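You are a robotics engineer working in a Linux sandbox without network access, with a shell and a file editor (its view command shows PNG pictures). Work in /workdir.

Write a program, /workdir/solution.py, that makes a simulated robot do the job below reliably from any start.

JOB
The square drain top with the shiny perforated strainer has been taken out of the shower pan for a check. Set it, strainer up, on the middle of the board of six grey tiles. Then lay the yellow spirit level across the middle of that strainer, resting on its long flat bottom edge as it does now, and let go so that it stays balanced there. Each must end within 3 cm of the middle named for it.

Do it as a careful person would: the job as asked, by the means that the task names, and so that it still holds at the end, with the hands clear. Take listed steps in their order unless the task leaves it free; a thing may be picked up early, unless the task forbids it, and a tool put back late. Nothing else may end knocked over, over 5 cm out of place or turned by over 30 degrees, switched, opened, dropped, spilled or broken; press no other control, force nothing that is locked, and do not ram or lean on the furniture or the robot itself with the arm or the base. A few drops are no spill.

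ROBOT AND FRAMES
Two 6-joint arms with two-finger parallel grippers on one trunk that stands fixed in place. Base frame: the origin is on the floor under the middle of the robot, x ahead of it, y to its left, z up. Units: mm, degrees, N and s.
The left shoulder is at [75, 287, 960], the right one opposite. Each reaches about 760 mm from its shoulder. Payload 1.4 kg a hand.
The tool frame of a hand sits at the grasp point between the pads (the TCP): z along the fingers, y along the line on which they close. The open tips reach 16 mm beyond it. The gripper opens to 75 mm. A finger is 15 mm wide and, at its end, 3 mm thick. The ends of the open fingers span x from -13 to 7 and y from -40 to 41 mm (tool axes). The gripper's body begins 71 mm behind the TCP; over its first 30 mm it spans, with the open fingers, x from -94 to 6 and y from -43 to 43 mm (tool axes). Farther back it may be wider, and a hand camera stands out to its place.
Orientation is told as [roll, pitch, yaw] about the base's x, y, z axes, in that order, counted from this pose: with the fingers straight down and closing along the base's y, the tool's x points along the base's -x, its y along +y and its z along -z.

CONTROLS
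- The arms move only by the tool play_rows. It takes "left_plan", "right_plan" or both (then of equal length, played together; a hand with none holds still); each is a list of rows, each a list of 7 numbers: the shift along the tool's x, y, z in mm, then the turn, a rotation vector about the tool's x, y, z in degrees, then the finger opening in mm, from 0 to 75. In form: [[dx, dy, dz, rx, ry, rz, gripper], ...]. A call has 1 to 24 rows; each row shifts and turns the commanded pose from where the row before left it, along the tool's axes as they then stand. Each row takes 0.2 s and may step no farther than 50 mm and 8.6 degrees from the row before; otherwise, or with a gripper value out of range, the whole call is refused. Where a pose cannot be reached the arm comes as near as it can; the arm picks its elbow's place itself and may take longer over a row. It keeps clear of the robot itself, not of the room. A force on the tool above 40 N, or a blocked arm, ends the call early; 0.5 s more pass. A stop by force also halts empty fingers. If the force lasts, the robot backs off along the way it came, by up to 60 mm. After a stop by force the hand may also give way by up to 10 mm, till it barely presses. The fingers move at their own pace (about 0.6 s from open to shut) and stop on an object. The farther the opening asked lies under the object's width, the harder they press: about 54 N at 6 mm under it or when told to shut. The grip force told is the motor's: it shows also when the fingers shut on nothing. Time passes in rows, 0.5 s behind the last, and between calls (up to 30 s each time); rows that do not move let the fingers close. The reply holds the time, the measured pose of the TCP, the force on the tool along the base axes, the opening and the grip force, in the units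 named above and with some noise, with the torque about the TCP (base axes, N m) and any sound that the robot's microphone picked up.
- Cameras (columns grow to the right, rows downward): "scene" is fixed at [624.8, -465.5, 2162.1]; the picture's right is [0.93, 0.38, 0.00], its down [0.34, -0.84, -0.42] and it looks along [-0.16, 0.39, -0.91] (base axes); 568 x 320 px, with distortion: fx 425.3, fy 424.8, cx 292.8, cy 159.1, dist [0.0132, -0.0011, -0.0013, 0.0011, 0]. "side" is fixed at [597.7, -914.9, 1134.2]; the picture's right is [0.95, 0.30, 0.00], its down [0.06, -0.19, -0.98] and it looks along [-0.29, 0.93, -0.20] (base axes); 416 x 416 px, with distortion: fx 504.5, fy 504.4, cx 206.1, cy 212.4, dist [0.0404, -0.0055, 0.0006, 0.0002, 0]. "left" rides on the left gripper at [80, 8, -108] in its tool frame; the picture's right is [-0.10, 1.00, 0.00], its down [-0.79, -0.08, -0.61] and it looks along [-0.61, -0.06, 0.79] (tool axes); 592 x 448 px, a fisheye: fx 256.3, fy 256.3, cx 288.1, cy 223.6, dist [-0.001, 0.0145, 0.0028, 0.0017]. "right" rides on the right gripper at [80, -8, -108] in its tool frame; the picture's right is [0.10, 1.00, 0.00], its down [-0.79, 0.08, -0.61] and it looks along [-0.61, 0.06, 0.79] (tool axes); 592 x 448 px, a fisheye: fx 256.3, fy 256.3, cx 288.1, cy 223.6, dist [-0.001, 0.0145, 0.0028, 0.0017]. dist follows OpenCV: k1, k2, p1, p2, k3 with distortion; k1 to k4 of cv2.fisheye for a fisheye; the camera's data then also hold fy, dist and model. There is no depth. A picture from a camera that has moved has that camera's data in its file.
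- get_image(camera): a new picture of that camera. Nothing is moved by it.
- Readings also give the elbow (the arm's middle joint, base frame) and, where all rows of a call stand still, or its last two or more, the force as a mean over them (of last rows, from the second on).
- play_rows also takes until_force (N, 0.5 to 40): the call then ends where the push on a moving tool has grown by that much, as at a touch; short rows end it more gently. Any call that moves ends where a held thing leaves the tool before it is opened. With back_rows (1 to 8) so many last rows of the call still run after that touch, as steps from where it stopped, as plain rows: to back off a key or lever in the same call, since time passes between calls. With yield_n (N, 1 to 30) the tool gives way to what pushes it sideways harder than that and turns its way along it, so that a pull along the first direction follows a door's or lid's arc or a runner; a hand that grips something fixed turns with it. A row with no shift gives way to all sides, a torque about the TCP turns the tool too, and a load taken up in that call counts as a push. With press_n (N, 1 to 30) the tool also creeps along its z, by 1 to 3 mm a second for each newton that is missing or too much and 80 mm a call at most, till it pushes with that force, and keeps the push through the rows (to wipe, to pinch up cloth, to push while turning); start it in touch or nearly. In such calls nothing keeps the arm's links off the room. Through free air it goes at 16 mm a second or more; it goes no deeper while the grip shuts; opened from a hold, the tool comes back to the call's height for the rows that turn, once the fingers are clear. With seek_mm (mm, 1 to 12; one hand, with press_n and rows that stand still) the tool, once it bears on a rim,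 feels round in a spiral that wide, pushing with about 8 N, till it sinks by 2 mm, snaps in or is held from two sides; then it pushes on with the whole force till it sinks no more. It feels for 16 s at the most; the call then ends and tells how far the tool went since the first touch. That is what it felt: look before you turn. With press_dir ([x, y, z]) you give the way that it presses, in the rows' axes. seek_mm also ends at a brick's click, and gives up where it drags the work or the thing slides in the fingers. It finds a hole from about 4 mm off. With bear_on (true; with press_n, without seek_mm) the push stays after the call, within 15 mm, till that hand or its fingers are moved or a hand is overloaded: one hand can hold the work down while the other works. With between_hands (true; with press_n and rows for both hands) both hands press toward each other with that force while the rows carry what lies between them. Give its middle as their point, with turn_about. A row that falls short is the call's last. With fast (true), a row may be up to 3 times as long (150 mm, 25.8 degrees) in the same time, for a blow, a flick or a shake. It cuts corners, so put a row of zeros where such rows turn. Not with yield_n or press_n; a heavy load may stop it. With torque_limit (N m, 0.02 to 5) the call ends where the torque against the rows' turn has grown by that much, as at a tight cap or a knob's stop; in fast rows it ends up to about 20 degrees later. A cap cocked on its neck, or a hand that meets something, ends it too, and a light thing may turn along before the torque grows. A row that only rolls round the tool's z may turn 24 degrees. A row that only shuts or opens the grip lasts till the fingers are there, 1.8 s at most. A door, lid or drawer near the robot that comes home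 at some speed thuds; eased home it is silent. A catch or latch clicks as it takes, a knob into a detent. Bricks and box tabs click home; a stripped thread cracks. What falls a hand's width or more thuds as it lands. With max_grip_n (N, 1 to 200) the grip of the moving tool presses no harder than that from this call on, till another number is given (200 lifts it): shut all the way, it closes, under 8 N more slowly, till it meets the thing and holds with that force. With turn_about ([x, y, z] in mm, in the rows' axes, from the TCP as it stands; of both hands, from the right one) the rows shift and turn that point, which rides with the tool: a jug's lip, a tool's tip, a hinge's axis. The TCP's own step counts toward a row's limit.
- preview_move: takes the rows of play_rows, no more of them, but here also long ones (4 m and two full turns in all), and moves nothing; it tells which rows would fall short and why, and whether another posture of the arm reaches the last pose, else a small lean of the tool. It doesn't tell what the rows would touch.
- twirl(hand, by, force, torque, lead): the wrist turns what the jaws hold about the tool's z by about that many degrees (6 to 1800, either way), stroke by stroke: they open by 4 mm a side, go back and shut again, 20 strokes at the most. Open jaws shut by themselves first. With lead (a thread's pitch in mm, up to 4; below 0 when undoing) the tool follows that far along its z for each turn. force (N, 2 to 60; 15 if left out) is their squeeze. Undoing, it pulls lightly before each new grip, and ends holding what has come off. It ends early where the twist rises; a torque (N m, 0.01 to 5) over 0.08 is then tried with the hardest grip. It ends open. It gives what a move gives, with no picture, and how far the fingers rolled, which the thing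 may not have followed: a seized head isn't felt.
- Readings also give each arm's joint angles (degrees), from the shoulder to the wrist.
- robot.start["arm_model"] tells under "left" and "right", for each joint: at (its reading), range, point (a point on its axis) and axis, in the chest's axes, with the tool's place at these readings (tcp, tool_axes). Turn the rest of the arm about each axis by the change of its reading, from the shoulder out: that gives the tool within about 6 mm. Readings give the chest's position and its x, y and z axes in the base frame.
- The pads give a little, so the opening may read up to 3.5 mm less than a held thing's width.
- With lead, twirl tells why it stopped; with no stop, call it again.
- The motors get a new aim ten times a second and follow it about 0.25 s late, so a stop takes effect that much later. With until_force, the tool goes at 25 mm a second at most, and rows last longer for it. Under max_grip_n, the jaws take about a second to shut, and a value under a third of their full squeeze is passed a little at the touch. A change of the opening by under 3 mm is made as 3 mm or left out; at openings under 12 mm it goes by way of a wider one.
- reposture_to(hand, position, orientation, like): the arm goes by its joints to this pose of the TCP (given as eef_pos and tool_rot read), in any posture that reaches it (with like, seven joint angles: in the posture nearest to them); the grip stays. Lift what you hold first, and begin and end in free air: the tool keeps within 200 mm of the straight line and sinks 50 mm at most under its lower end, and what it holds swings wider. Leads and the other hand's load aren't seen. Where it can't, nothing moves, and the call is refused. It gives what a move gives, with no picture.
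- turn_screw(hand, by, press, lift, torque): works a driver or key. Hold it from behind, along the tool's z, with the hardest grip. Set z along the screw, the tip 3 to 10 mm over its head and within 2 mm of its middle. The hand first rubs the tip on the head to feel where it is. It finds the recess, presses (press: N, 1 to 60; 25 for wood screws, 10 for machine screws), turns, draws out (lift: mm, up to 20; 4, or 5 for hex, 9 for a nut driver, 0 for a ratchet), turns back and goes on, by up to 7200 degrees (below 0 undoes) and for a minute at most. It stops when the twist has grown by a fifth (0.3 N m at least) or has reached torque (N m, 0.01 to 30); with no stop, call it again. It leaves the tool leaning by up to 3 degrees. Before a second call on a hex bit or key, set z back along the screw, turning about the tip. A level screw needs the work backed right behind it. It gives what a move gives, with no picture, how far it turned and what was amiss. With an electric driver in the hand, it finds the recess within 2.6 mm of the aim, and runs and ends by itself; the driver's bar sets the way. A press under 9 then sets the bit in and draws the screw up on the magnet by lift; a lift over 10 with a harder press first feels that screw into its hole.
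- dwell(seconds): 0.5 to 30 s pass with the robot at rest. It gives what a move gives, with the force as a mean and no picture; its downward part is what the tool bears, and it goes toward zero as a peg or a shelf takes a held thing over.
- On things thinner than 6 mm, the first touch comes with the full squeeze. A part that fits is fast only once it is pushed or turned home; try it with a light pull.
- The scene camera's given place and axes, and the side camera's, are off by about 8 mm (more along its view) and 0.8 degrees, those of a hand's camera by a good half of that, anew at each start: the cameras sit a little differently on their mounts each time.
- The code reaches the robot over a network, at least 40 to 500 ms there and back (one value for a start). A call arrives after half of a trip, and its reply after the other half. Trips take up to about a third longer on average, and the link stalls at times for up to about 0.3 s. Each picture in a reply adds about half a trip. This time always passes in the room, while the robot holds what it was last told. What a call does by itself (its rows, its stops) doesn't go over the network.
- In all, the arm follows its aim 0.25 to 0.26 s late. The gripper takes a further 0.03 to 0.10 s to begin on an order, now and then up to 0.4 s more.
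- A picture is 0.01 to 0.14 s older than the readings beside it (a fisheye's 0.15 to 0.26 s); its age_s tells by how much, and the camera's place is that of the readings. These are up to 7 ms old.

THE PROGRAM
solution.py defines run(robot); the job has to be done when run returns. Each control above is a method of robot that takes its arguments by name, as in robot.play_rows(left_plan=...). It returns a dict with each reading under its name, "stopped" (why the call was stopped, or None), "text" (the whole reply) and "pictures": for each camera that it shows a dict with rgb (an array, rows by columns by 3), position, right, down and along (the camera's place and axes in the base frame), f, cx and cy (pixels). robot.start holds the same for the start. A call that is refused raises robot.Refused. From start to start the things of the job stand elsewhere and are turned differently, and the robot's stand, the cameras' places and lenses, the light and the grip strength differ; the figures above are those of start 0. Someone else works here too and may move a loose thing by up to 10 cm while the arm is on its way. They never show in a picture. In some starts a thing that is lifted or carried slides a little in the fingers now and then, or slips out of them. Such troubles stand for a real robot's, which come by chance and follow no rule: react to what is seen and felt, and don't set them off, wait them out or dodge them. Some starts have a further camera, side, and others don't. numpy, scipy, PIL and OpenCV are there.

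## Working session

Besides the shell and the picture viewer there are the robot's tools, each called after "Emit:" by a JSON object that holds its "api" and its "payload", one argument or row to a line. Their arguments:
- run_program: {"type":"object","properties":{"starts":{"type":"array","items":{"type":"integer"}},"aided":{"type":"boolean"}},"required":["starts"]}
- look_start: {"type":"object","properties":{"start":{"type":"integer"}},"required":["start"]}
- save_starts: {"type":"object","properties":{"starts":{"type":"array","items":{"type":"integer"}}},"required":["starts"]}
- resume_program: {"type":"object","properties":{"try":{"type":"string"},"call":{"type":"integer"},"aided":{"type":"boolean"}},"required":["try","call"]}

Start 0 reads:
time: 0.0
left_eef_pos: [253.8, 99.9, 1013.6]
left_tool_rot: [0.0, 0.4, 0.0]
left_wrist_force: [0.0, 0.6, 0.0]
left_ft_torque: [0.04, 0.0, 0.03]
left_finger_gap: 75.0
left_gripper_force: 0.1
left_joint angles: [39.9, 9.1, 0.0, 87.2, 84.0, 89.7, 40.0]
left_elbow: [106.8, 260.0, 1220.9]
right_eef_pos: [267.6, -459.9, 1012.7]
right_tool_rot: [-0.5, 0.1, -0.2]
right_wrist_force: [0.0, -0.9, 0.8]
right_ft_torque: [0.01, -0.01, 0.03]
right_finger_gap: 75.0
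right_gripper_force: 0.0
right_joint angles: [-32.2, 5.8, 0.0, 91.0, 82.9, 90.5, -32.0]
right_elbow: [100.0, -324.9, 1223.0]
chest position: [-0.1, 0.2, 960.2]
chest axes: [[1.0, -0.0002, 0.0], [0.0002, 1.0, 0.0], [0.0, 0.0, 1.0]]
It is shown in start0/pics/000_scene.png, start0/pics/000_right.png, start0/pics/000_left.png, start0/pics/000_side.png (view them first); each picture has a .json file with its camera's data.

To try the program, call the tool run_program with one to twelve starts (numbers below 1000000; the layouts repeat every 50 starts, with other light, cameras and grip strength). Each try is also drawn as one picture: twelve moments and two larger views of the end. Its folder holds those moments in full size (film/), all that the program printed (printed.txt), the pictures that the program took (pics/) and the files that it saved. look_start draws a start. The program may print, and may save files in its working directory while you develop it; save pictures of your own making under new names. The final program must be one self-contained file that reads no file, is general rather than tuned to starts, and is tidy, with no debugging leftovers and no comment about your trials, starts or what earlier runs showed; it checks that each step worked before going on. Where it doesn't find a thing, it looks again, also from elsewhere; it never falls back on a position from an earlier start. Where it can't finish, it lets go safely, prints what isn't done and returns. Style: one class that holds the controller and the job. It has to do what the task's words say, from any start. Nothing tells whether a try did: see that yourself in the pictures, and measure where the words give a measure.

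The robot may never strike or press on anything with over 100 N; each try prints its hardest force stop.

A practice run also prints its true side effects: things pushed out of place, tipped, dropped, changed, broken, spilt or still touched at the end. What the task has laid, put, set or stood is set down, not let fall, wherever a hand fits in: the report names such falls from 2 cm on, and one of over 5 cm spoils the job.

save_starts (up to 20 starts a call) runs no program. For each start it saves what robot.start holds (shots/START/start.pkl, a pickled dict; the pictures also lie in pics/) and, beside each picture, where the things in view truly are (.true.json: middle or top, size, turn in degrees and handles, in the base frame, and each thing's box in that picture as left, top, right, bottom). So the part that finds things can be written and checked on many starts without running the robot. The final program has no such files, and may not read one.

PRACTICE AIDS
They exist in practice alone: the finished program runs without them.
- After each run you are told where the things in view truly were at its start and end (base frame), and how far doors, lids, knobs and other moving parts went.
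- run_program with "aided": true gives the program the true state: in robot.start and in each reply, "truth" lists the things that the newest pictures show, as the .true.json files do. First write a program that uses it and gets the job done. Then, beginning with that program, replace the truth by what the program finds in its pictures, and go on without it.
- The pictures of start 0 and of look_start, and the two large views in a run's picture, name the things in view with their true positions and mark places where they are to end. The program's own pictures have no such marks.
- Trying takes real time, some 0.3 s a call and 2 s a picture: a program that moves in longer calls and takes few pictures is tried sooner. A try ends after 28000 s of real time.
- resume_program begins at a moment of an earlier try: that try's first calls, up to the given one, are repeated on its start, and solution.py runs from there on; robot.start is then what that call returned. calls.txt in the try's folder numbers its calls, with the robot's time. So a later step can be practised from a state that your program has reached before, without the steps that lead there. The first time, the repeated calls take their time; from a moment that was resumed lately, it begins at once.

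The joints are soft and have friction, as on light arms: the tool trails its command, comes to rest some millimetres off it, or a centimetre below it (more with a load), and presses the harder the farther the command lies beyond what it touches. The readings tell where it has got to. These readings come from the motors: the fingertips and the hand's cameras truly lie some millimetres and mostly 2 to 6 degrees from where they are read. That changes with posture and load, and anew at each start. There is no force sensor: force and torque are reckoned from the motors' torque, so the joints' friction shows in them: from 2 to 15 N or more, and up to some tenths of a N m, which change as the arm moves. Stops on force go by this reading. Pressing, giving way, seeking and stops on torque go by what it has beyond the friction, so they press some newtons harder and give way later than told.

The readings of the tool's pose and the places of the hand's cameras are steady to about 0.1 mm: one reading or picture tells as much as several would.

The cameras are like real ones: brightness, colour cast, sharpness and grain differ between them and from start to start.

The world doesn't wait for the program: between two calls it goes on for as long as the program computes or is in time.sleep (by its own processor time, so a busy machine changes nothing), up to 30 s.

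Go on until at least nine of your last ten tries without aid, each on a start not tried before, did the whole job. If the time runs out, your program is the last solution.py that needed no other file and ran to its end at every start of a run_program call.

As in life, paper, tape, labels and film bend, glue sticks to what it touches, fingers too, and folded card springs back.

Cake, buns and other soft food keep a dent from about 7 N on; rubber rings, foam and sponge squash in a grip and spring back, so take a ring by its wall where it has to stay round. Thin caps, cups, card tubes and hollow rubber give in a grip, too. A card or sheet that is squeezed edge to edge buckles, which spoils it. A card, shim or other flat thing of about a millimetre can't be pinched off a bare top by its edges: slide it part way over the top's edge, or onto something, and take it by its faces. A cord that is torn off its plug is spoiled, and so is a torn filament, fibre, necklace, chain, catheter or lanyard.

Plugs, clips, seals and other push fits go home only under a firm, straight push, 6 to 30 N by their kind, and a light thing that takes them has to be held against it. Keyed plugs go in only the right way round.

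```bash
cd /workdir; ls -laR . | head -50; for f in start0/pics/*.json; do echo $f; cat $f; echo; done; nproc; python3 -V
```

```text
.:
total 16
drwxr-xr-x  4 agent agent 4096 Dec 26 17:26 .
drwxr-xr-x 22 root  root  4096 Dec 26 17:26 ..
drwxr-xr-x  2 agent agent 4096 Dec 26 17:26 pics
drwxr-xr-x  3 agent agent 4096 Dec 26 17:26 start0

./pics:
total 8
drwxr-xr-x 2 agent agent 4096 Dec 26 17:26 .
drwxr-xr-x 4 agent agent 4096 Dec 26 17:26 ..

./start0:
total 12
drwxr-xr-x 3 agent agent 4096 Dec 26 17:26 .
drwxr-xr-x 4 agent agent 4096 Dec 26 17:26 ..
drwxr-xr-x 2 agent agent 4096 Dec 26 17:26 pics

./start0/pics:
total 1376
drwxr-xr-x 2 agent agent   4096 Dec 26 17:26 .
drwxr-xr-x 3 agent agent   4096 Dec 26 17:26 ..
-rw-r--r-- 1 agent agent    273 Jan  1  1970 000_left.json
-rw-r--r-- 1 agent agent 397451 Jan  1  1970 000_left.png
-rw-r--r-- 1 agent agent    273 Jan  1  1970 000_right.json
-rw-r--r-- 1 agent agent 348818 Jan  1  1970 000_right.png
-rw-r--r-- 1 agent agent    272 Jan  1  1970 000_scene.json
-rw-r--r-- 1 agent agent 337003 Jan  1  1970 000_scene.png
-rw-r--r-- 1 agent agent    272 Jan  1  1970 000_side.json
-rw-r--r-- 1 agent agent 288180 Jan  1  1970 000_side.png
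start0/pics/000_left.json
{"position": [174.8, 107.3, 1121.7], "right": [0.0973, 0.9953, -0.0006], "down": [0.7898, -0.0769, 0.6085], "along": [0.6055, -0.0597, -0.7935], "f": 256.3, "cx": 288.1, "cy": 223.6, "fy": 256.3, "dist": [-0.001, 0.0145, 0.0028, 0.0017], "model": "fisheye", "age_s": 0.214}
start0/pics/000_right.json
{"position": [187.5, -465.8, 1120.3], "right": [-0.0936, 0.9955, -0.0087], "down": [0.7867, 0.0793, 0.6123], "along": [0.6103, 0.0505, -0.7907], "f": 256.3, "cx": 288.1, "cy": 223.6, "fy": 256.3, "dist": [-0.001, 0.0145, 0.0028, 0.0017], "model": "fisheye", "age_s": 0.198}
start0/pics/000_scene.json
{"position": [624.8, -465.5, 2162.1], "right": [0.9264, 0.3765, 0.0], "down": [0.3424, -0.8424, -0.416], "along": [-0.1566, 0.3854, -0.9094], "f": 425.3, "cx": 292.8, "cy": 159.1, "fy": 424.8, "dist": [0.0132, -0.0011, -0.0013, 0.0011, 0], "model": "radial", "age_s": 0.1}
start0/pics/000_side.json
{"position": [597.7, -914.9, 1134.2], "right": [0.9536, 0.301, 0.0], "down": [0.0598, -0.1895, -0.9801], "along": [-0.295, 0.9346, -0.1987], "f": 504.5, "cx": 206.1, "cy": 212.4, "fy": 504.4, "dist": [0.0404, -0.0055, 0.0006, 0.0002, 0], "model": "radial", "age_s": 0.108}
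2
Python 3.13.15
```

View /workdir/start0/pics/000_scene.png

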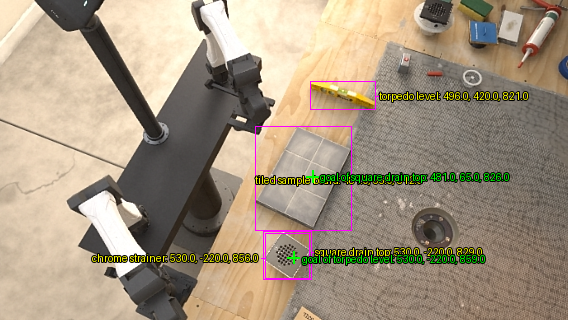

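View /workdir/start0/pics/000_right.png

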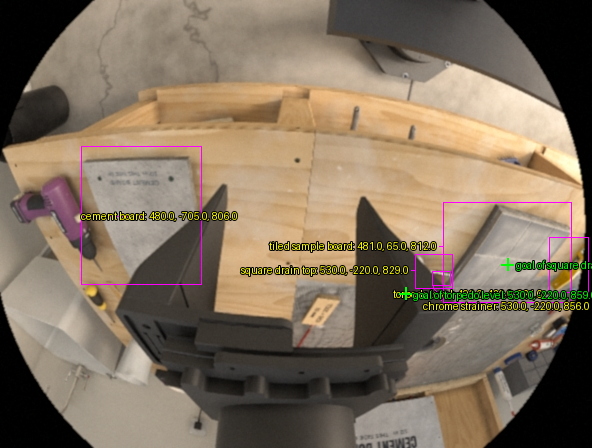

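View /workdir/start0/pics/000_left.png

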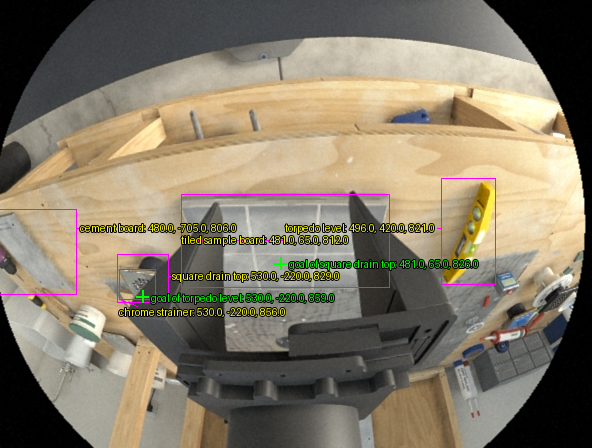

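View /workdir/start0/pics/000_side.png

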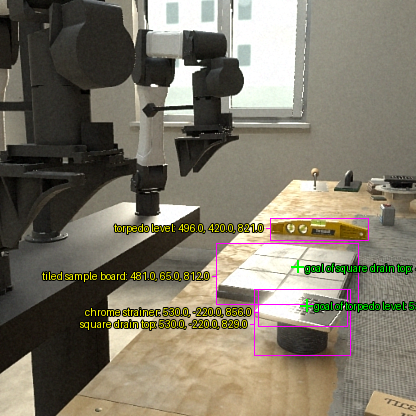

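Emit:
{"api": "save_starts", "payload": {
  "starts": [0,1,2,3,4,5,6,7,8,9,10,11,12,13,14,15,16,17,18,19]
}}

```text
shots/0: start.pkl, pics/000_scene.true.json, pics/000_right.true.json, pics/000_left.true.json, pics/000_side.true.json
shots/1: start.pkl, pics/000_scene.true.json, pics/000_right.true.json, pics/000_left.true.json, pics/000_side.true.json
shots/2: start.pkl, pics/000_scene.true.json, pics/000_right.true.json, pics/000_left.true.json, pics/000_side.true.json
shots/3: start.pkl, pics/000_scene.true.json, pics/000_right.true.json, pics/000_left.true.json, pics/000_side.true.json
shots/4: start.pkl, pics/000_scene.true.json, pics/000_right.true.json, pics/000_left.true.json, pics/000_side.true.json
shots/5: start.pkl, pics/000_scene.true.json, pics/000_right.true.json, pics/000_left.true.json, pics/000_side.true.json
shots/6: start.pkl, pics/000_scene.true.json, pics/000_right.true.json, pics/000_left.true.json, pics/000_side.true.json
shots/7: start.pkl, pics/000_scene.true.json, pics/000_right.true.json, pics/000_left.true.json, pics/000_side.true.json
shots/8: start.pkl, pics/000_scene.true.json, pics/000_right.true.json, pics/000_left.true.json, pics/000_side.true.json
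shots/9: start.pkl, pics/000_scene.true.json, pics/000_right.true.json, pics/000_left.true.json, pics/000_side.true.json
shots/10: start.pkl, pics/000_scene.true.json, pics/000_right.true.json, pics/000_left.true.json, pics/000_side.true.json
shots/11: start.pkl, pics/000_scene.true.json, pics/000_right.true.json, pics/000_left.true.json, pics/000_side.true.json
shots/12: start.pkl, pics/000_scene.true.json, pics/000_right.true.json, pics/000_left.true.json, pics/000_side.true.json
shots/13: start.pkl, pics/000_scene.true.json, pics/000_right.true.json, pics/000_left.true.json, pics/000_side.true.json
shots/14: start.pkl, pics/000_scene.true.json, pics/000_right.true.json, pics/000_left.true.json, pics/000_side.true.json
shots/15: start.pkl, pics/000_scene.true.json, pics/000_right.true.json, pics/000_left.true.json, pics/000_side.true.json
shots/16: start.pkl, pics/000_scene.true.json, pics/000_right.true.json, pics/000_left.true.json, pics/000_side.true.json
shots/17: start.pkl, pics/000_scene.true.json, pics/000_right.true.json, pics/000_left.true.json, pics/000_side.true.json
shots/18: start.pkl, pics/000_scene.true.json, pics/000_right.true.json, pics/000_left.true.json, pics/000_side.true.json
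shots/19: start.pkl, pics/000_scene.true.json, pics/000_right.true.json, pics/000_left.true.json, pics/000_side.true.json
```

```bash
cd /workdir; ls shots/0 shots/0/pics shots/1/pics; cat shots/0/pics/000_scene.true.json; echo; cat shots/0/pics/000_right.true.json; python3 -c "
import pickle,pprint
d=pickle.load(open('shots/0/start.pkl','rb'))
for k,v in d.items():
    if k=='pictures':
        for c,p in v.items(): print(c,{kk:(vv if kk!='rgb' else vv.shape) for kk,vv in p.items()})
    else: print(k, v)
"; python3 -c "import cv2,scipy,numpy;print(cv2.__version__,scipy.__version__,numpy.__version__)"; pip list 2>/dev/null
```

```text
shots/0:
pics
start.pkl

shots/0/pics:
000_left.json
000_left.png
000_left.true.json
000_right.json
000_right.png
000_right.true.json
000_scene.json
000_scene.png
000_scene.true.json
000_side.json
000_side.png
000_side.true.json

shots/1/pics:
000_left.json
000_left.png
000_left.true.json
000_right.json
000_right.png
000_right.true.json
000_scene.json
000_scene.png
000_scene.true.json
000_side.json
000_side.png
000_side.true.json
{"time_s": 0.0, "things": [{"name": "square drain top", "centre": [530.0, -220.0, 829.0], "size": [127.0, 127.0, 58.0], "yaw": -90.0, "tilt": 0, "foot_top_z": [800.0, 858.0], "box": [263, 231, 311, 279]}, {"name": "tiled sample board", "centre": [481.0, 65.0, 812.0], "size": [320.0, 215.0, 24.0], "yaw": 85.0, "tilt": 0, "foot_top_z": [800.0, 823.0], "box": [255, 126, 351, 230]}, {"name": "torpedo level", "centre": [496.0, 420.0, 821.0], "size": [250.0, 21.0, 43.0], "yaw": 0.0, "tilt": 0, "foot_top_z": [800.0, 843.0], "box": [310, 81, 375, 109]}, {"name": "cement board", "centre": [480.0, -705.0, 806.0], "size": [200.0, 300.0, 13.0], "yaw": -90.0, "tilt": 0, "foot_top_z": [800.0, 813.0]}, {"name": "chrome strainer",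 "centre": [530.0, -220.0, 856.0], "size": [118.0, 118.0, 3.0], "yaw": -90.0, "tilt": 0, "foot_top_z": [855.0, 858.0], "box": [265, 233, 309, 278]}]}
{"time_s": 0.0, "things": [{"name": "square drain top", "centre": [530.0, -220.0, 829.0], "size": [127.0, 127.0, 58.0], "yaw": -90.0, "tilt": 0, "foot_top_z": [800.0, 858.0], "box": [415, 254, 452, 288]}, {"name": "tiled sample board", "centre": [481.0, 65.0, 812.0], "size": [320.0, 215.0, 24.0], "yaw": 85.0, "tilt": 0, "foot_top_z": [800.0, 823.0], "box": [443, 202, 571, 302]}, {"name": "torpedo level", "centre": [496.0, 420.0, 821.0], "size": [250.0, 21.0, 43.0], "yaw": 0.0, "tilt": 0, "foot_top_z": [800.0, 843.0], "box": [549, 237, 588, 292]}, {"name": "cement board", "centre": [480.0, -705.0, 806.0], "size": [200.0, 300.0, 13.0], "yaw": -90.0, "tilt": 0, "foot_top_z": [800.0, 813.0], "box": [81, 146, 201, 284]}, {"name": "chrome strainer", "centre": [530.0, -220.0, 856.0], "size": [118.0, 118.0, 3.0], "yaw": -90.0, "tilt": 0, "foot_top_z": [855.0, 858.0], "box": [432, 271, 450, 285]}]}stopped None
text time: 0.0
left_eef_pos: [253.8, 99.9, 1013.6]
left_tool_rot: [0.0, 0.4, 0.0]
left_wrist_force: [0.0, 0.6, 0.0]
left_ft_torque: [0.04, 0.0, 0.03]
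left_finger_gap: 75.0
left_gripper_force: 0.1
left_joint angles: [39.9, 9.1, 0.0, 87.2, 84.0, 89.7, 40.0]
left_elbow: [106.8, 260.0, 1220.9]
right_eef_pos: [267.6, -459.9, 1012.7]
right_tool_rot: [-0.5, 0.1, -0.2]
right_wrist_force: [0.0, -0.9, 0.8]
right_ft_torque: [0.01, -0.01, 0.03]
right_finger_gap: 75.0
right_gripper_force: 0.0
right_joint angles: [-32.2, 5.8, 0.0, 91.0, 82.9, 90.5, -32.0]
right_elbow: [100.0, -324.9, 1223.0]
chest position: [-0.1, 0.2, 960.2]
chest axes: [[1.0, -0.0002, 0.0], [0.0002, 1.0, 0.0], [0.0, 0.0, 1.0]]
time 0.0
left_eef_pos [253.8, 99.9, 1013.6]
left_tool_rot [0.0, 0.4, 0.0]
left_wrist_force [0.0, 0.6, 0.0]
left_ft_torque [0.04, 0.0, 0.03]
left_finger_gap 75.0
left_gripper_force 0.1
left_joint angles [39.9, 9.1, 0.0, 87.2, 84.0, 89.7, 40.0]
left_elbow [106.8, 260.0, 1220.9]
right_eef_pos [267.6, -459.9, 1012.7]
right_tool_rot [-0.5, 0.1, -0.2]
right_wrist_force [0.0, -0.9, 0.8]
right_ft_torque [0.01, -0.01, 0.03]
right_finger_gap 75.0
right_gripper_force 0.0
right_joint angles [-32.2, 5.8, 0.0, 91.0, 82.9, 90.5, -32.0]
right_elbow [100.0, -324.9, 1223.0]
chest position [-0.1, 0.2, 960.2]
chest axes [[1.0, -0.0002, 0.0], [0.0002, 1.0, 0.0], [0.0, 0.0, 1.0]]
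scene {'position': array([ 624.8, -465.5, 2162.1]), 'right': array([0.9264, 0.3765, 0.    ]), 'down': array([ 0.3424, -0.8424, -0.416 ]), 'along': array([-0.1566,  0.3854, -0.9094]), 'f': 425.3, 'cx': 292.8, 'cy': 159.1, 'fy': 424.8, 'dist': array([ 0.0132, -0.0011, -0.0013,  0.0011,  0.    ]), 'model': 'radial', 'age_s': 0.1, 'rgb': (320, 568, 3)}
right {'position': array([ 187.5, -465.8, 1120.3]), 'right': array([-0.0936,  0.9955, -0.0087]), 'down': array([0.7867, 0.0793, 0.6123]), 'along': array([ 0.6103,  0.0505, -0.7907]), 'f': 256.3, 'cx': 288.1, 'cy': 223.6, 'fy': 256.3, 'dist': array([-0.001 ,  0.0145,  0.0028,  0.0017]), 'model': 'fisheye', 'age_s': 0.198, 'rgb': (448, 592, 3)}
left {'position': array([ 174.8,  107.3, 1121.7]), 'right': array([ 9.730e-02,  9.953e-01, -6.000e-04]), 'down': array([ 0.7898, -0.0769,  0.6085]), 'along': array([ 0.6055, -0.0597, -0.7935]), 'f': 256.3, 'cx': 288.1, 'cy': 223.6, 'fy': 256.3, 'dist': array([-0.001 ,  0.0145,  0.0028,  0.0017]), 'model': 'fisheye', 'age_s': 0.214, 'rgb': (448, 592, 3)}
side {'position': array([ 597.7, -914.9, 1134.2]), 'right': array([0.9536, 0.301 , 0.    ]), 'down': array([ 0.0598, -0.1895, -0.9801]), 'along': array([-0.295 ,  0.9346, -0.1987]), 'f': 504.5, 'cx': 206.1, 'cy': 212.4, 'fy': 504.4, 'dist': array([ 0.0404, -0.0055,  0.0006,  0.0002,  0.    ]), 'model': 'radial', 'age_s': 0.108, 'rgb': (416, 416, 3)}
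arm_model {'left': {'at': [39.92, 9.07, 0.0, 87.17, 84.02, 89.71, 39.95], 'range': [[-148.0, 173.0], [-88.0, 118.0], [0.0, 0.0], [2.0, 175.0], [-88.0, 88.0], [2.0, 178.0], [-118.0, 118.0]], 'point': [[60.0, 300.0, -40.9], [75.3, 287.1, 0.0], [75.3, 287.1, 0.0], [107.3, 260.4, 260.7], [299.1, 100.0, 293.7], [329.1, 74.9, 219.5], [298.6, 100.2, 184.4]], 'axis': [[0.0, 0.0, -1.0], [0.6417, 0.767, 0.0], [0.0, 0.0, 0.0], [0.6417, 0.767, 0.0], [0.6417, 0.767, 0.0], [0.767, -0.6417, -0.0047], [0.0069, 0.0009, 1.0]], 'slides': [False, False, False, False, False, False, False], 'tcp': [253.7, 100.0, 53.7], 'tool_axes': [[-1.0, -0.0006, 0.0069], [-0.0006, 1.0, -0.0009], [-0.0069, -0.0009, -1.0]]}, 'right': {'at': [-32.2, 5.85, 0.0, 91.03, 82.91, 90.48, -32.01], 'range': [[-148.0, 173.0], [-88.0, 118.0], [0.0, 0.0], [2.0, 175.0], [-88.0, 88.0], [2.0, 178.0], [-118.0, 118.0]], 'point': [[60.0, -300.0, -40.9], [76.9, -310.6, 0.0], [76.9, -310.6, 0.0], [99.7, -325.0, 262.6], [311.6, -458.4, 292.9], [345.2, -479.6, 219.0], [311.8, -458.9, 183.6]], 'axis': [[0.0, 0.0, 1.0], [0.5329, 0.8462, 0.0], [0.0, 0.0, 0.0], [0.5329, 0.8462, 0.0], [0.5329, 0.8462, 0.0], [-0.8462, 0.5329, -0.0037], [-0.0013, -0.0091, -1.0]], 'slides': [False, False, False, False, False, False, False], 'tcp': [267.6, -460.0, 52.6], 'tool_axes': [[-1.0, 0.0033, 0.0013], [0.0033, 1.0, -0.0091], [-0.0013, -0.0091, -1.0]]}}
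4.12.0 1.16.1 2.3.5
```

Emit:
{"api": "save_starts", "payload": {
  "starts": [20,21,22,23,24,25,26,27,28,29]
}}

```text
shots/20: start.pkl, pics/000_scene.true.json, pics/000_right.true.json, pics/000_left.true.json, pics/000_side.true.json
shots/21: start.pkl, pics/000_scene.true.json, pics/000_right.true.json, pics/000_left.true.json, pics/000_side.true.json
shots/22: start.pkl, pics/000_scene.true.json, pics/000_right.true.json, pics/000_left.true.json, pics/000_side.true.json
shots/23: start.pkl, pics/000_scene.true.json, pics/000_right.true.json, pics/000_left.true.json, pics/000_side.true.json
shots/24: start.pkl, pics/000_scene.true.json, pics/000_right.true.json, pics/000_left.true.json, pics/000_side.true.json
shots/25: start.pkl, pics/000_scene.true.json, pics/000_right.true.json, pics/000_left.true.json, pics/000_side.true.json
shots/26: start.pkl, pics/000_scene.true.json, pics/000_right.true.json, pics/000_left.true.json, pics/000_side.true.json
shots/27: start.pkl, pics/000_scene.true.json, pics/000_right.true.json, pics/000_left.true.json, pics/000_side.true.json
shots/28: start.pkl, pics/000_scene.true.json, pics/000_right.true.json, pics/000_left.true.json, pics/000_side.true.json
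shots/29: start.pkl, pics/000_scene.true.json, pics/000_right.true.json, pics/000_left.true.json, pics/000_side.true.json
```

```bash
cd /workdir; cat > ls_truth.py <<'E'
import json,pickle,glob,os
for s in sorted(int(x) for x in os.listdir('shots')):
    d=pickle.load(open(f'shots/{s}/start.pkl','rb'))
    t=json.load(open(f'shots/{s}/pics/000_scene.true.json'))['things']
    o=''
    for th in t:
        if th['name'] in('chrome strainer','cement board'):continue
        o+=f" | {th['name'][:6]} {[int(v) for v in th['centre']]} {[int(v) for v in th['size']]} y{th['yaw']:.0f} {'' if 'box' in th else 'NOBOX'}"
    print(s,o,[th['name'] for th in t if th['name'] not in ('square drain top','tiled sample board','torpedo level','chrome strainer','cement board')])
    print('     ',list(d['pictures']),d['left_eef_pos'],d['right_eef_pos'],d['chest position'],d['pictures']['scene']['position'],d['pictures']['scene']['rgb'].shape,d['pictures']['scene']['f'],d['pictures']['left']['rgb'].shape,d['pictures']['left']['f'])
E
python3 ls_truth.py
```

```text
0  | square [530, -220, 829] [127, 127, 58] y-90  | tiled  [481, 65, 812] [320, 215, 24] y85  | torped [496, 420, 821] [250, 21, 43] y0  []
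      ['scene', 'right', 'left', 'side'] [253.8, 99.9, 1013.6] [267.6, -459.9, 1012.7] [-0.1, 0.2, 960.2] [ 624.8 -465.5 2162.1] (320, 568, 3) 425.3 (448, 592, 3) 256.3
1  | square [580, -170, 829] [127, 127, 58] y-90  | tiled  [500, 139, 812] [320, 215, 24] y69  | torped [542, 463, 821] [250, 21, 43] y0  []
      ['scene', 'right', 'left', 'side'] [277.0, 187.8, 1014.2] [280.6, -437.8, 1011.7] [0.1, -0.0, 960.0] [ 613.1 -313.4 1846.7] (320, 568, 3) 325.9 (448, 592, 3) 256.3
2  | square [580, -220, 829] [127, 127, 58] y-90  | tiled  [477, 112, 812] [320, 215, 24] y-164  | torped [544, 347, 821] [250, 21, 43] y0  []
      ['scene', 'right', 'left', 'side'] [257.3, 90.1, 1014.5] [262.8, -459.9, 1013.4] [-0.1, -0.2, 959.9] [ 696.6   25.  1852. ] (320, 568, 3) 435.0 (448, 592, 3) 256.3
3  | square [580, -220, 829] [127, 127, 58] y-90  | tiled  [485, 12, 812] [320, 215, 24] y177  | torped [456, 303, 821] [250, 21, 43] y0  []
      ['scene', 'right', 'left', 'side'] [250.5, 106.1, 1014.6] [252.8, -475.2, 1012.4] [0.0, -0.0, 960.0] [ 395.1   -8.2 1877.5] (320, 568, 3) 285.0 (448, 592, 3) 256.3Traceback (most recent call last):
  File "/workdir/ls_truth.py", line 8, in <module>
    o+=f" | {th['name'][:6]} {[int(v) for v in th['centre']]} {[int(v) for v in th['size']]} y{th['yaw']:.0f} {'' if 'box' in th else 'NOBOX'}"
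                                                                                ~~^^^^^^^^
KeyError: 'size'
```

```bash
cd /workdir; cat shots/4/pics/000_scene.true.json; echo; cat > ls_truth.py <<'E'
import json,pickle,glob,os
for s in sorted(int(x) for x in os.listdir('shots')):
    d=pickle.load(open(f'shots/{s}/start.pkl','rb'))
    t=json.load(open(f'shots/{s}/pics/000_scene.true.json'))['things']
    o=''
    for th in t:
        if th['name'] not in('square drain top','tiled sample board','torpedo level'):continue
        o+=f" | {th['name'][:6]} {[int(v) for v in th['centre']]} {[int(v) for v in th['size']]} y{th['yaw']:.0f} {'' if 'box' in th else 'NOBOX'}"
    print(s,o,[th['name'] for th in t if th['name'] not in ('square drain top','tiled sample board','torpedo level','chrome strainer','cement board')])
    print('     ',len(d['pictures']),d['left_eef_pos'],d['right_eef_pos'],d['pictures']['scene']['position'],d['pictures']['scene']['rgb'].shape,d['pictures']['scene']['f'],d['pictures']['left']['rgb'].shape,d['pictures']['left']['f'])
E
python3 ls_truth.py
```

```text
{"time_s": 0.0, "things": [{"name": "square drain top", "centre": [530.0, -170.0, 829.0], "size": [127.0, 127.0, 58.0], "yaw": -90.0, "tilt": 0, "foot_top_z": [800.0, 858.0], "box": [190, 170, 248, 229]}, {"name": "tiled sample board", "centre": [455.0, 103.0, 812.0], "size": [320.0, 215.0, 24.0], "yaw": 176.0, "tilt": 0, "foot_top_z": [800.0, 823.0], "box": [260, 152, 381, 302]}, {"name": "torpedo level", "centre": [386.0, 297.0, 821.0], "size": [250.0, 21.0, 43.0], "yaw": 0.0, "tilt": 0, "foot_top_z": [800.0, 843.0], "box": [381, 198, 432, 284]}, {"name": "cement board", "centre": [480.0, -655.0, 806.0], "size": [200.0, 300.0, 13.0], "yaw": -90.0, "tilt": 0, "foot_top_z": [800.0, 813.0], "box":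 [19, 40, 141, 165]}, {"name": "chrome strainer", "centre": [530.0, -170.0, 856.0], "size": [118.0, 118.0, 3.0], "yaw": -90.0, "tilt": 0, "foot_top_z": [855.0, 858.0], "box": [192, 171, 246, 226]}, {"name": "direction switch", "centre": [436.0, -805.0, 827.0], "handles": [[435.0, -802.0, 827.0]], "moves": "slides", "axis": [-0.99, -0.1, 0.0], "now": 0.0, "shut_open": [0.0, 14.0], "box": [37, 56, 44, 62]}]}
0  | square [530, -220, 829] [127, 127, 58] y-90  | tiled  [481, 65, 812] [320, 215, 24] y85  | torped [496, 420, 821] [250, 21, 43] y0  []
      4 [253.8, 99.9, 1013.6] [267.6, -459.9, 1012.7] [ 624.8 -465.5 2162.1] (320, 568, 3) 425.3 (448, 592, 3) 256.3
1  | square [580, -170, 829] [127, 127, 58] y-90  | tiled  [500, 139, 812] [320, 215, 24] y69  | torped [542, 463, 821] [250, 21, 43] y0  []
      4 [277.0, 187.8, 1014.2] [280.6, -437.8, 1011.7] [ 613.1 -313.4 1846.7] (320, 568, 3) 325.9 (448, 592, 3) 256.3
2  | square [580, -220, 829] [127, 127, 58] y-90  | tiled  [477, 112, 812] [320, 215, 24] y-164  | torped [544, 347, 821] [250, 21, 43] y0  []
      4 [257.3, 90.1, 1014.5] [262.8, -459.9, 1013.4] [ 696.6   25.  1852. ] (320, 568, 3) 435.0 (448, 592, 3) 256.3
3  | square [580, -220, 829] [127, 127, 58] y-90  | tiled  [485, 12, 812] [320, 215, 24] y177  | torped [456, 303, 821] [250, 21, 43] y0  []
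      4 [250.5, 106.1, 1014.6] [252.8, -475.2, 1012.4] [ 395.1   -8.2 1877.5] (320, 568, 3) 285.0 (448, 592, 3) 256.3
4  | square [530, -170, 829] [127, 127, 58] y-90  | tiled  [455, 103, 812] [320, 215, 24] y176  | torped [386, 297, 821] [250, 21, 43] y0  ['direction switch']
      4 [298.9, 152.1, 1014.4] [267.2, -455.0, 1011.8] [ 475.2   37.7 1849.1] (320, 568, 3) 393.7 (448, 592, 3) 256.3
5  | square [480, -170, 829] [127, 127, 58] y-90  | tiled  [397, 182, 812] [320, 215, 24] y-98  | torped [392, 477, 821] [250, 21, 43] y0  ['front left screw', 'front right screw', 'height block', 'direction switch']
      4 [313.9, 238.0, 1014.4] [288.4, -424.3, 1011.8] [ 670.8   85.8 1847.8] (320, 568, 3) 425.7 (448, 592, 3) 256.3
6  | square [530, -270, 829] [127, 127, 58] y-90  | tiled  [433, 27, 812] [320, 215, 24] y-124  | torped [427, 370, 821] [250, 21, 43] y0  []
      4 [261.6, 70.2, 1014.9] [250.3, -477.9, 1013.0] [ 500.8 -102.2 1892.3] (320, 568, 3) 287.0 (448, 592, 3) 256.3
7  | square [580, -220, 829] [127, 127, 58] y-90  | tiled  [505, 63, 812] [320, 215, 24] y-11  | torped [457, 289, 821] [250, 21, 43] y0  []
      4 [259.1, 82.9, 1014.8] [257.2, -472.0, 1012.6] [ 522.4  -53.9 1873.8] (320, 568, 3) 324.4 (448, 592, 3) 256.3
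8  | square [580, -220, 829] [127, 127, 58] y-90  | tiled  [491, 78, 812] [320, 215, 24] y169  | torped [503, 380, 821] [250, 21, 43] y0  []
      4 [254.0, 103.5, 1014.0] [265.2, -463.1, 1011.6] [ 638.8   36.8 1868.5] (320, 568, 3) 435.0 (448, 592, 3) 256.3
9  | square [580, -220, 829] [127, 127, 58] y-90  | tiled  [497, 59, 812] [320, 215, 24] y180  | torped [482, 346, 821] [250, 21, 43] y0  []
      4 [258.1, 92.1, 1014.5] [261.2, -468.5, 1013.3] [ 544.  -233.8 1854.8] (320, 568, 3) 304.9 (448, 592, 3) 256.3
10  | square [530, -220, 829] [127, 127, 58] y-90  | tiled  [448, -18, 812] [320, 215, 24] y179  | torped [416, 230, 821] [250, 21, 43] y0  []
      4 [265.7, 54.9, 1015.1] [242.3, -485.1, 1011.8] [ 809.4   30.6 2130.6] (320, 568, 3) 435.0 (448, 592, 3) 256.3
11  | square [530, -220, 829] [127, 127, 58] y-90  | tiled  [426, 98, 812] [320, 215, 24] y155  | torped [443, 359, 821] [250, 21, 43] y0  []
      4 [259.7, 86.6, 1014.4] [264.8, -462.0, 1012.7] [ 289.4   75.5 1858.1] (320, 568, 3) 291.8 (448, 592, 3) 256.3
12  | square [530, -220, 829] [127, 127, 58] y-90  | tiled  [484, 88, 812] [320, 215, 24] y76  | torped [421, 302, 821] [250, 21, 43] y0  []
      4 [253.7, 98.8, 1014.6] [259.2, -469.1, 1012.5] [  71.8   79.9 2164.9] (320, 568, 3) 435.0 (448, 592, 3) 256.3
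13  | square [530, -220, 829] [127, 127, 58] y-90  | tiled  [448, 40, 812] [320, 215, 24] y151  | torped [446, 289, 821] [250, 21, 43] y0  []
      4 [253.7, 100.3, 1014.6] [253.2, -474.8, 1012.7] [ 459.    -6.7 1867.8] (320, 568, 3) 424.9 (448, 592, 3) 256.3
14  | square [530, -220, 829] [127, 127, 58] y-90  | tiled  [448, 117, 812] [320, 215, 24] y-90  | torped [452, 409, 821] [250, 21, 43] y0  []
      4 [297.9, 152.7, 1014.4] [268.7, -453.2, 1011.9] [ 477.5   94.8 1884.2] (320, 568, 3) 392.4 (448, 592, 3) 256.3
15  | square [580, -170, 829] [127, 127, 58] y-90  | tiled  [519, 86, 812] [320, 215, 24] y77  | torped [545, 316, 821] [250, 21, 43] y0  ['direction switch']
      4 [255.1, 97.2, 1014.7] [268.0, -459.6, 1012.8] [ 466.4 -310.8 1837.8] (320, 568, 3) 374.9 (448, 592, 3) 256.3
16  | square [530, -170, 829] [127, 127, 58] y-90  | tiled  [448, 122, 812] [320, 215, 24] y2  | torped [434, 410, 821] [250, 21, 43] y0  ['direction switch']
      4 [304.0, 140.2, 1014.4] [277.6, -441.6, 1012.7] [ 489.7   12.9 1880.6] (320, 568, 3) 326.4 (448, 592, 3) 256.3
17  | square [580, -220, 829] [127, 127, 58] y-90  | tiled  [482, 116, 812] [320, 215, 24] y12  | torped [458, 402, 821] [250, 21, 43] y0  []
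      4 [293.9, 160.2, 1014.7] [270.3, -457.4, 1012.4] [ 376.5   18.  1889.3] (320, 568, 3) 433.7 (448, 592, 3) 256.3
18  | square [480, -220, 829] [127, 127, 58] y-90  | tiled  [375, 105, 812] [320, 215, 24] y97  | torped [417, 362, 821] [250, 21, 43] y0  ['front right screw', 'height block']
      4 [251.1, 105.3, 1014.4] [264.0, -458.2, 1010.6] [ 518.    31.4 1868.1] (320, 568, 3) 435.0 (448, 592, 3) 256.3
19  | square [580, -220, 829] [127, 127, 58] y-90  | tiled  [477, 70, 812] [320, 215, 24] y104  | torped [517, 327, 821] [250, 21, 43] y0  []
      4 [304.5, 137.7, 1015.9] [261.1, -468.5, 1012.4] [ 565.4   92.8 1854.8] (320, 568, 3) 344.8 (448, 592, 3) 256.3
20  | square [530, -270, 829] [127, 127, 58] y-90  | tiled  [401, -4, 812] [320, 215, 24] y-100  | torped [495, 267, 821] [250, 21, 43] y0  []
      4 [265.2, 67.3, 1014.6] [239.8, -494.4, 1013.3] [ 474.1  163.  1827.1] (320, 568, 3) 338.9 (448, 592, 3) 256.3
21  | square [480, -170, 829] [127, 127, 58] y-90  | tiled  [357, 133, 812] [320, 215, 24] y81  | torped [378, 440, 821] [250, 21, 43] y0  ['front right screw', 'height block', 'direction switch']
      4 [275.7, 187.2, 1013.9] [282.8, -433.8, 1011.8] [ 704.9  162.5 2181.2] (320, 568, 3) 435.0 (448, 592, 3) 256.3
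22  | square [480, -270, 829] [127, 127, 58] y-90  | tiled  [360, 3, 812] [320, 215, 24] y80  | torped [401, 295, 821] [250, 21, 43] y0  ['height block']
      4 [262.8, 77.2, 1014.3] [237.5, -490.0, 1012.1] [ 645.5 -234.1 1803. ] (320, 568, 3) 314.0 (448, 592, 3) 256.3
23  | square [530, -170, 829] [127, 127, 58] y-90  | tiled  [436, 133, 812] [320, 215, 24] y-178  | torped [438, 468, 821] [250, 21, 43] y0  ['direction switch']
      4 [278.0, 184.4, 1014.2] [283.5, -433.7, 1012.7] [2.0000e+00 4.5100e+01 2.2006e+03] (320, 568, 3) 435.0 (448, 592, 3) 256.3
24  | square [480, -170, 829] [127, 127, 58] y-90  | tiled  [420, 115, 812] [320, 215, 24] y98  | torped [334, 404, 821] [250, 21, 43] y0  ['front left screw', 'front right screw', 'height block', 'direction switch']
      4 [279.6, 184.0, 1014.2] [279.0, -441.2, 1011.2] [ 633.3  -29.4 1823.1] (320, 568, 3) 404.0 (448, 592, 3) 256.3
25  | square [530, -220, 829] [127, 127, 58] y-90  | tiled  [386, 46, 812] [320, 215, 24] y88  | torped [449, 235, 821] [250, 21, 43] y0  []
      4 [263.4, 66.9, 1014.9] [248.8, -480.6, 1012.9] [ 382.6  -48.1 1842.8] (320, 568, 3) 276.5 (448, 592, 3) 256.3
26  | square [580, -270, 829] [127, 127, 58] y-90  | tiled  [489, -15, 812] [320, 215, 24] y-32  | torped [486, 241, 821] [250, 21, 43] y0  []
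      4 [258.5, 85.4, 1013.7] [237.1, -491.5, 1012.7] [ 540.6   69.  1848.2] (320, 568, 3) 425.5 (448, 592, 3) 256.3
27  | square [480, -170, 829] [127, 127, 58] y-90  | tiled  [357, 68, 812] [320, 215, 24] y-2  | torped [399, 481, 821] [250, 21, 43] y0  ['front left screw', 'front right screw', 'height block', 'direction switch']
      4 [300.2, 144.2, 1014.4] [279.6, -436.1, 1013.2] [ 210.6  -75.2 1910.7] (320, 568, 3) 329.0 (448, 592, 3) 256.3
28  | square [530, -220, 829] [127, 127, 58] y-90  | tiled  [439, 62, 812] [320, 215, 24] y-163  | torped [387, 355, 821] [250, 21, 43] y0  []
      4 [258.3, 90.0, 1014.6] [259.4, -463.0, 1013.0] [ 399.4   20.8 1890.9] (320, 568, 3) 252.8 (448, 592, 3) 256.3
29  | square [580, -220, 829] [127, 127, 58] y-90  | tiled  [447, 53, 812] [320, 215, 24] y89  | torped [532, 242, 821] [250, 21, 43] y0  []
      4 [306.4, 132.7, 1015.2] [251.7, -477.1, 1016.2] [ 409.3   47.4 1844.9] (320, 568, 3) 321.7 (448, 592, 3) 256.3
```

```bash
cd /workdir; mkdir -p tmp; cat > montage.py <<'E'
import sys,cv2,numpy as np
def montage(ims,cols):
    h=max(i.shape[0] for i in ims);w=max(i.shape[1] for i in ims)
    rows=(len(ims)+cols-1)//cols
    M=np.zeros((rows*h,cols*w,3),np.uint8)
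    for k,i in enumerate(ims):
        if i.ndim==2:i=cv2.cvtColor(i,cv2.COLOR_GRAY2BGR)
        M[k//cols*h:k//cols*h+i.shape[0],k%cols*w:k%cols*w+i.shape[1]]=i
    return M
if __name__=='__main__':
    out=sys.argv[1];cols=int(sys.argv[2]);ims=[]
    for f in sys.argv[3:]:
        i=cv2.imread(f);cv2.putText(i,f[-40:],(3,12),0,0.4,(0,0,255),1);ims.append(i)
    cv2.imwrite(out,montage(ims,cols))
E
python3 montage.py tmp/m1.png 3 $(for s in $(seq 0 11); do echo shots/$s/pics/000_scene.png; done); python3 montage.py tmp/m2.png 3 $(for s in $(seq 12 23); do echo shots/$s/pics/000_scene.png; done)
```

```text
(no output)
```

View /workdir/tmp/m1.png

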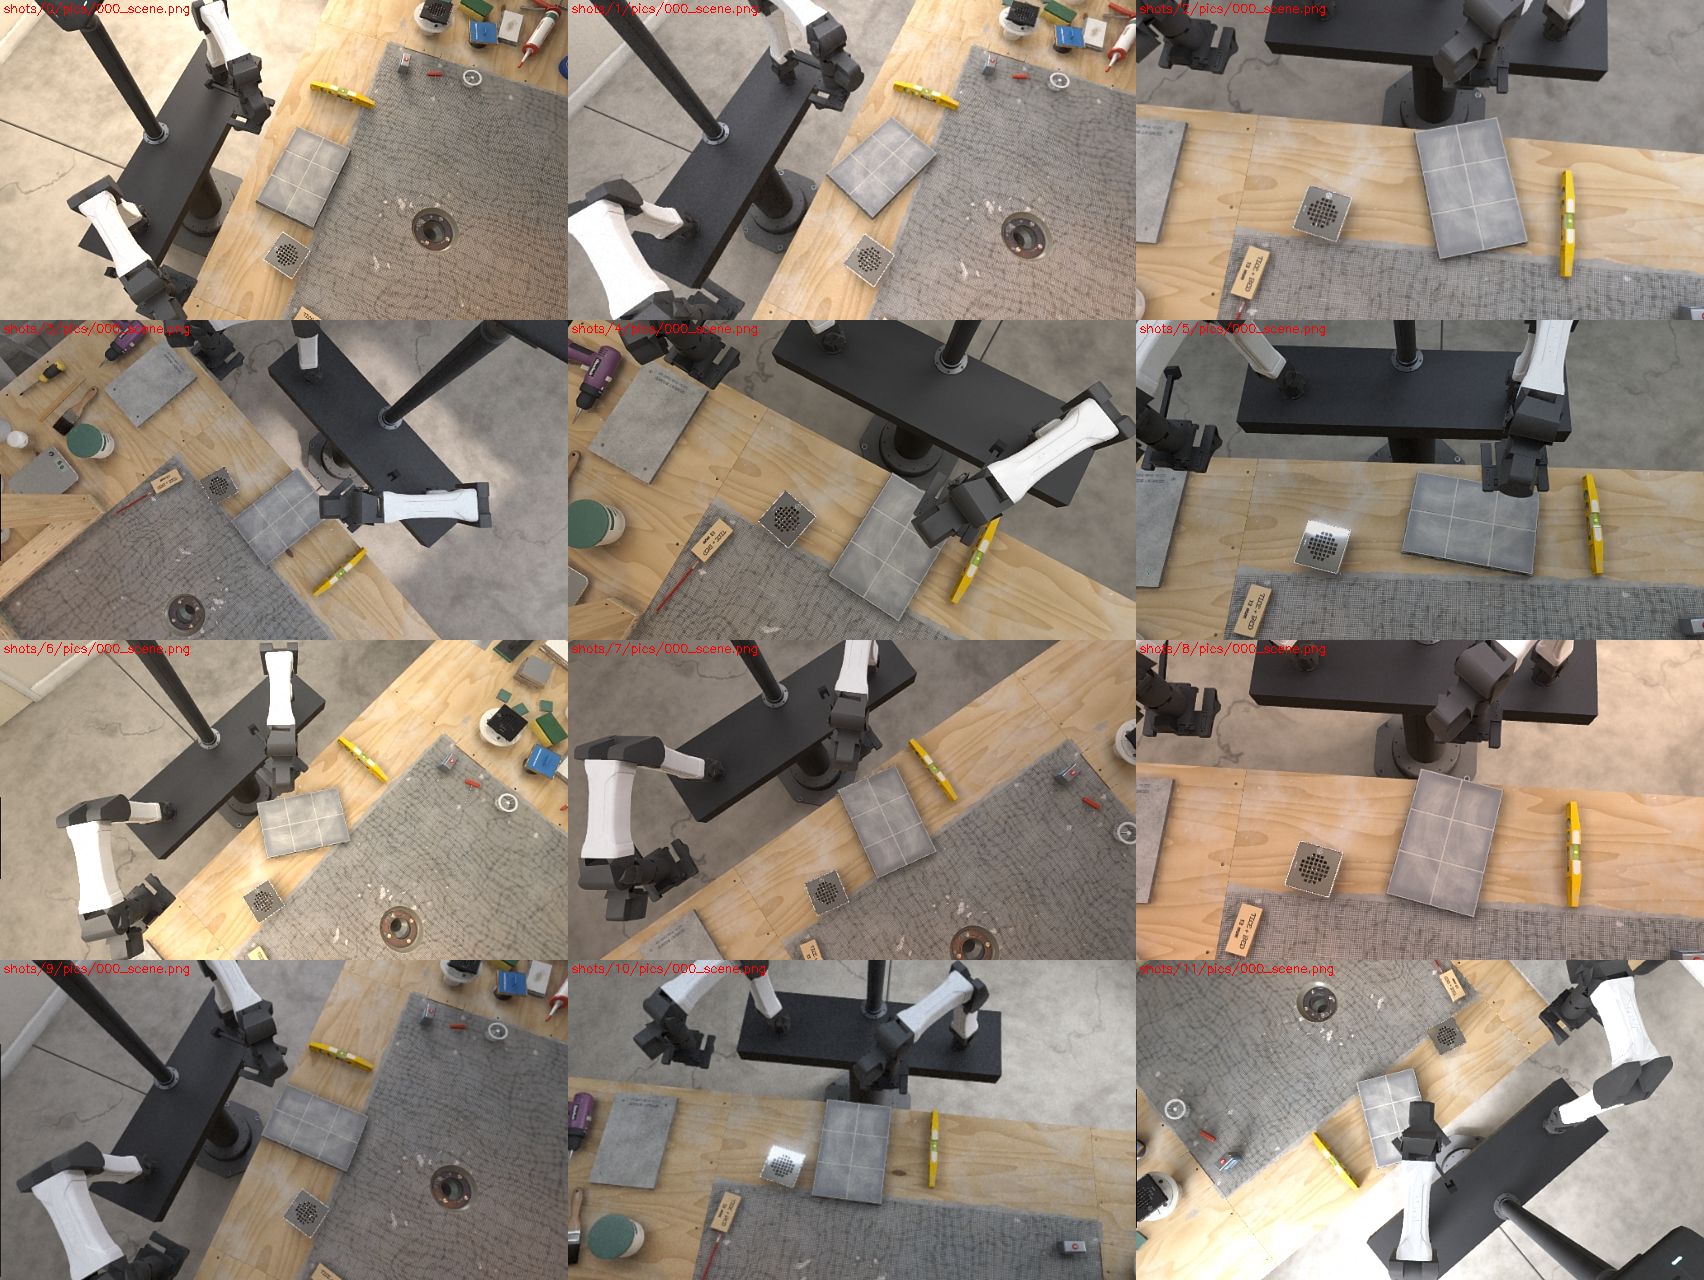

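View /workdir/tmp/m2.png

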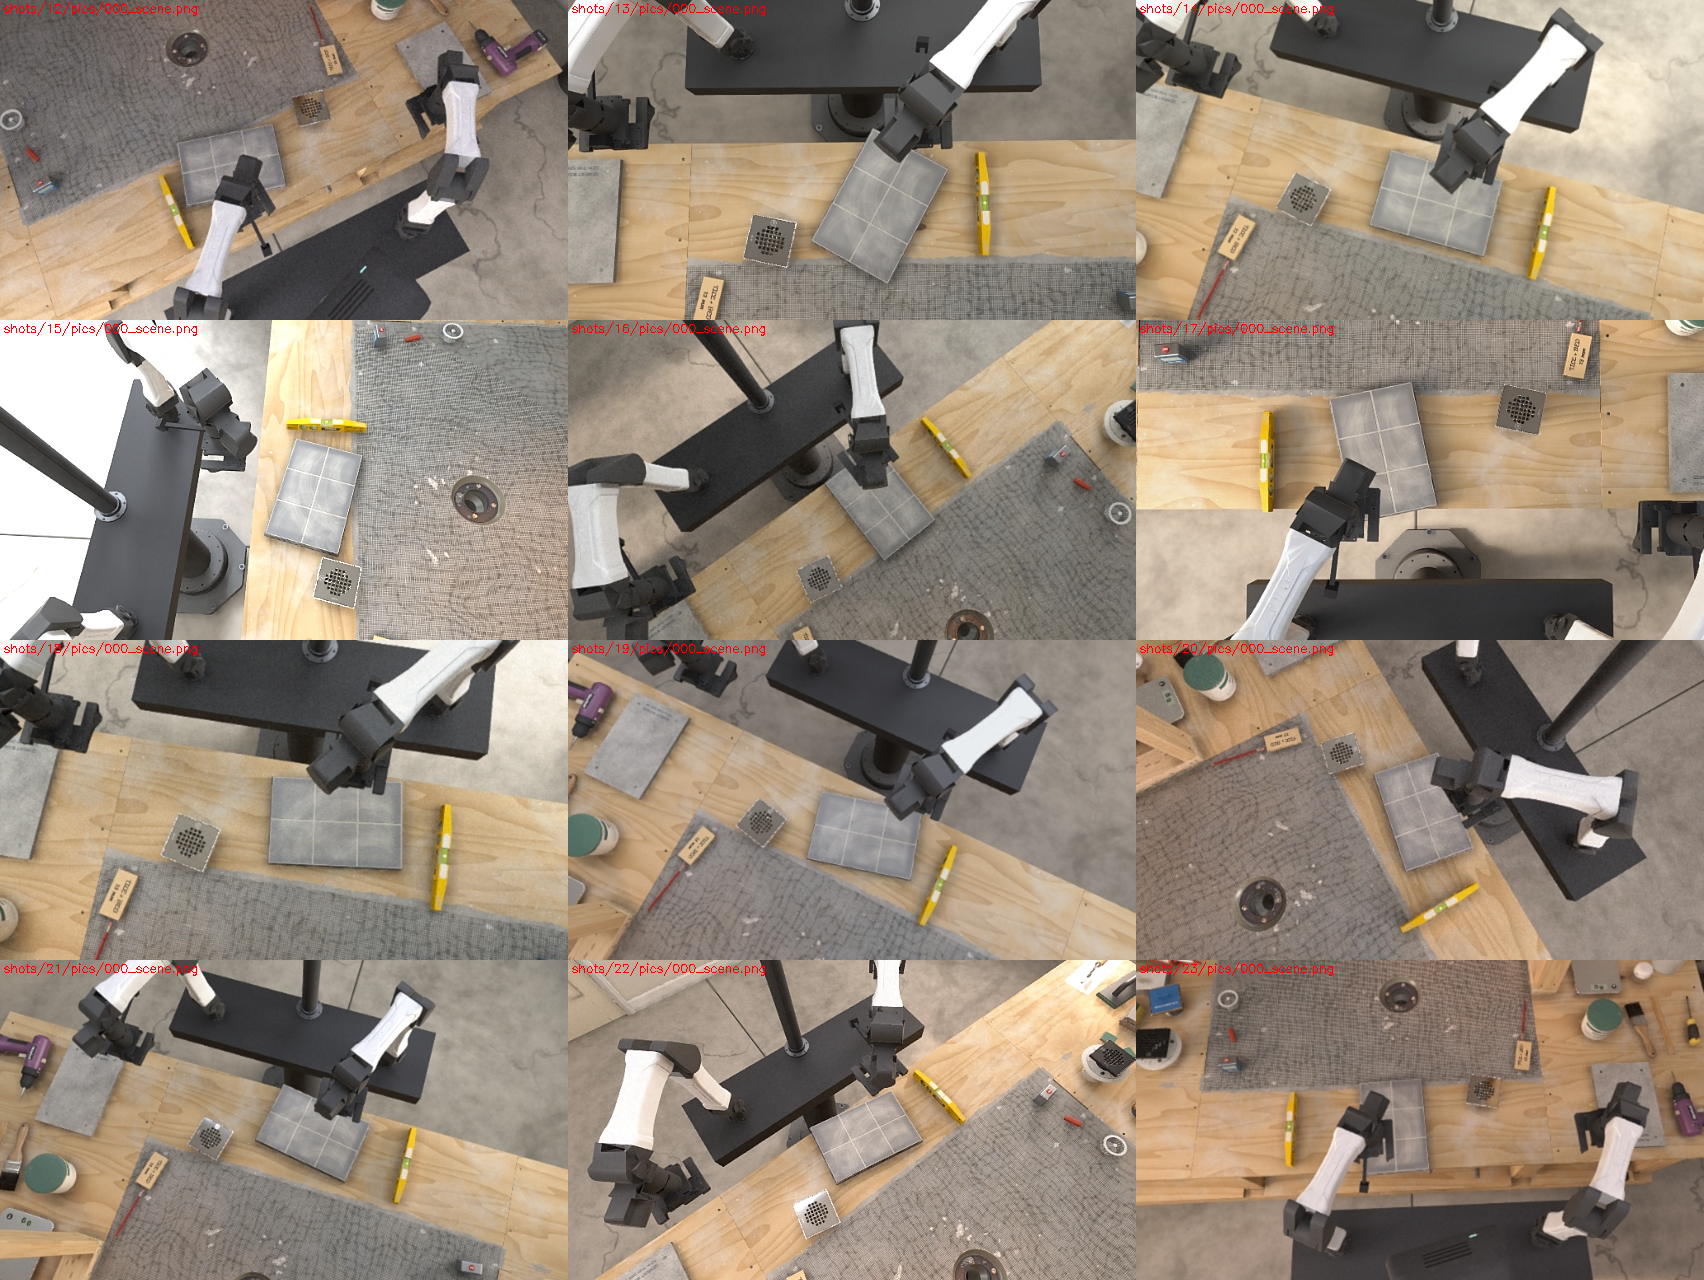

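```bash
cd /workdir; cat > crops.py <<'E'
import json,cv2,sys,numpy as np
from montage import montage
name=sys.argv[1];cam=sys.argv[2];ims=[]
for s in range(30):
    t=json.load(open(f'shots/{s}/pics/000_{cam}.true.json'))['things']
    for th in t:
        if th['name'].startswith(name) and 'box' in th:
            l,tp,r,b=th['box'];im=cv2.imread(f'shots/{s}/pics/000_{cam}.png')
            c=((l+r)//2,(tp+b)//2);h=max(r-l,b-tp)//2+8
            M=np.array([[140/h,0,140-c[0]*140/h],[0,140/h,140-c[1]*140/h]])
            o=cv2.warpAffine(im,M,(280,280),flags=cv2.INTER_CUBIC);cv2.putText(o,str(s),(3,12),0,0.5,(0,0,255),1);ims.append(o)
cv2.imwrite(sys.argv[3],montage(ims[:24],6))
E
python3 crops.py square side tmp/c1.png; python3 crops.py torp side tmp/c2.png
```

```text
(no output)
```

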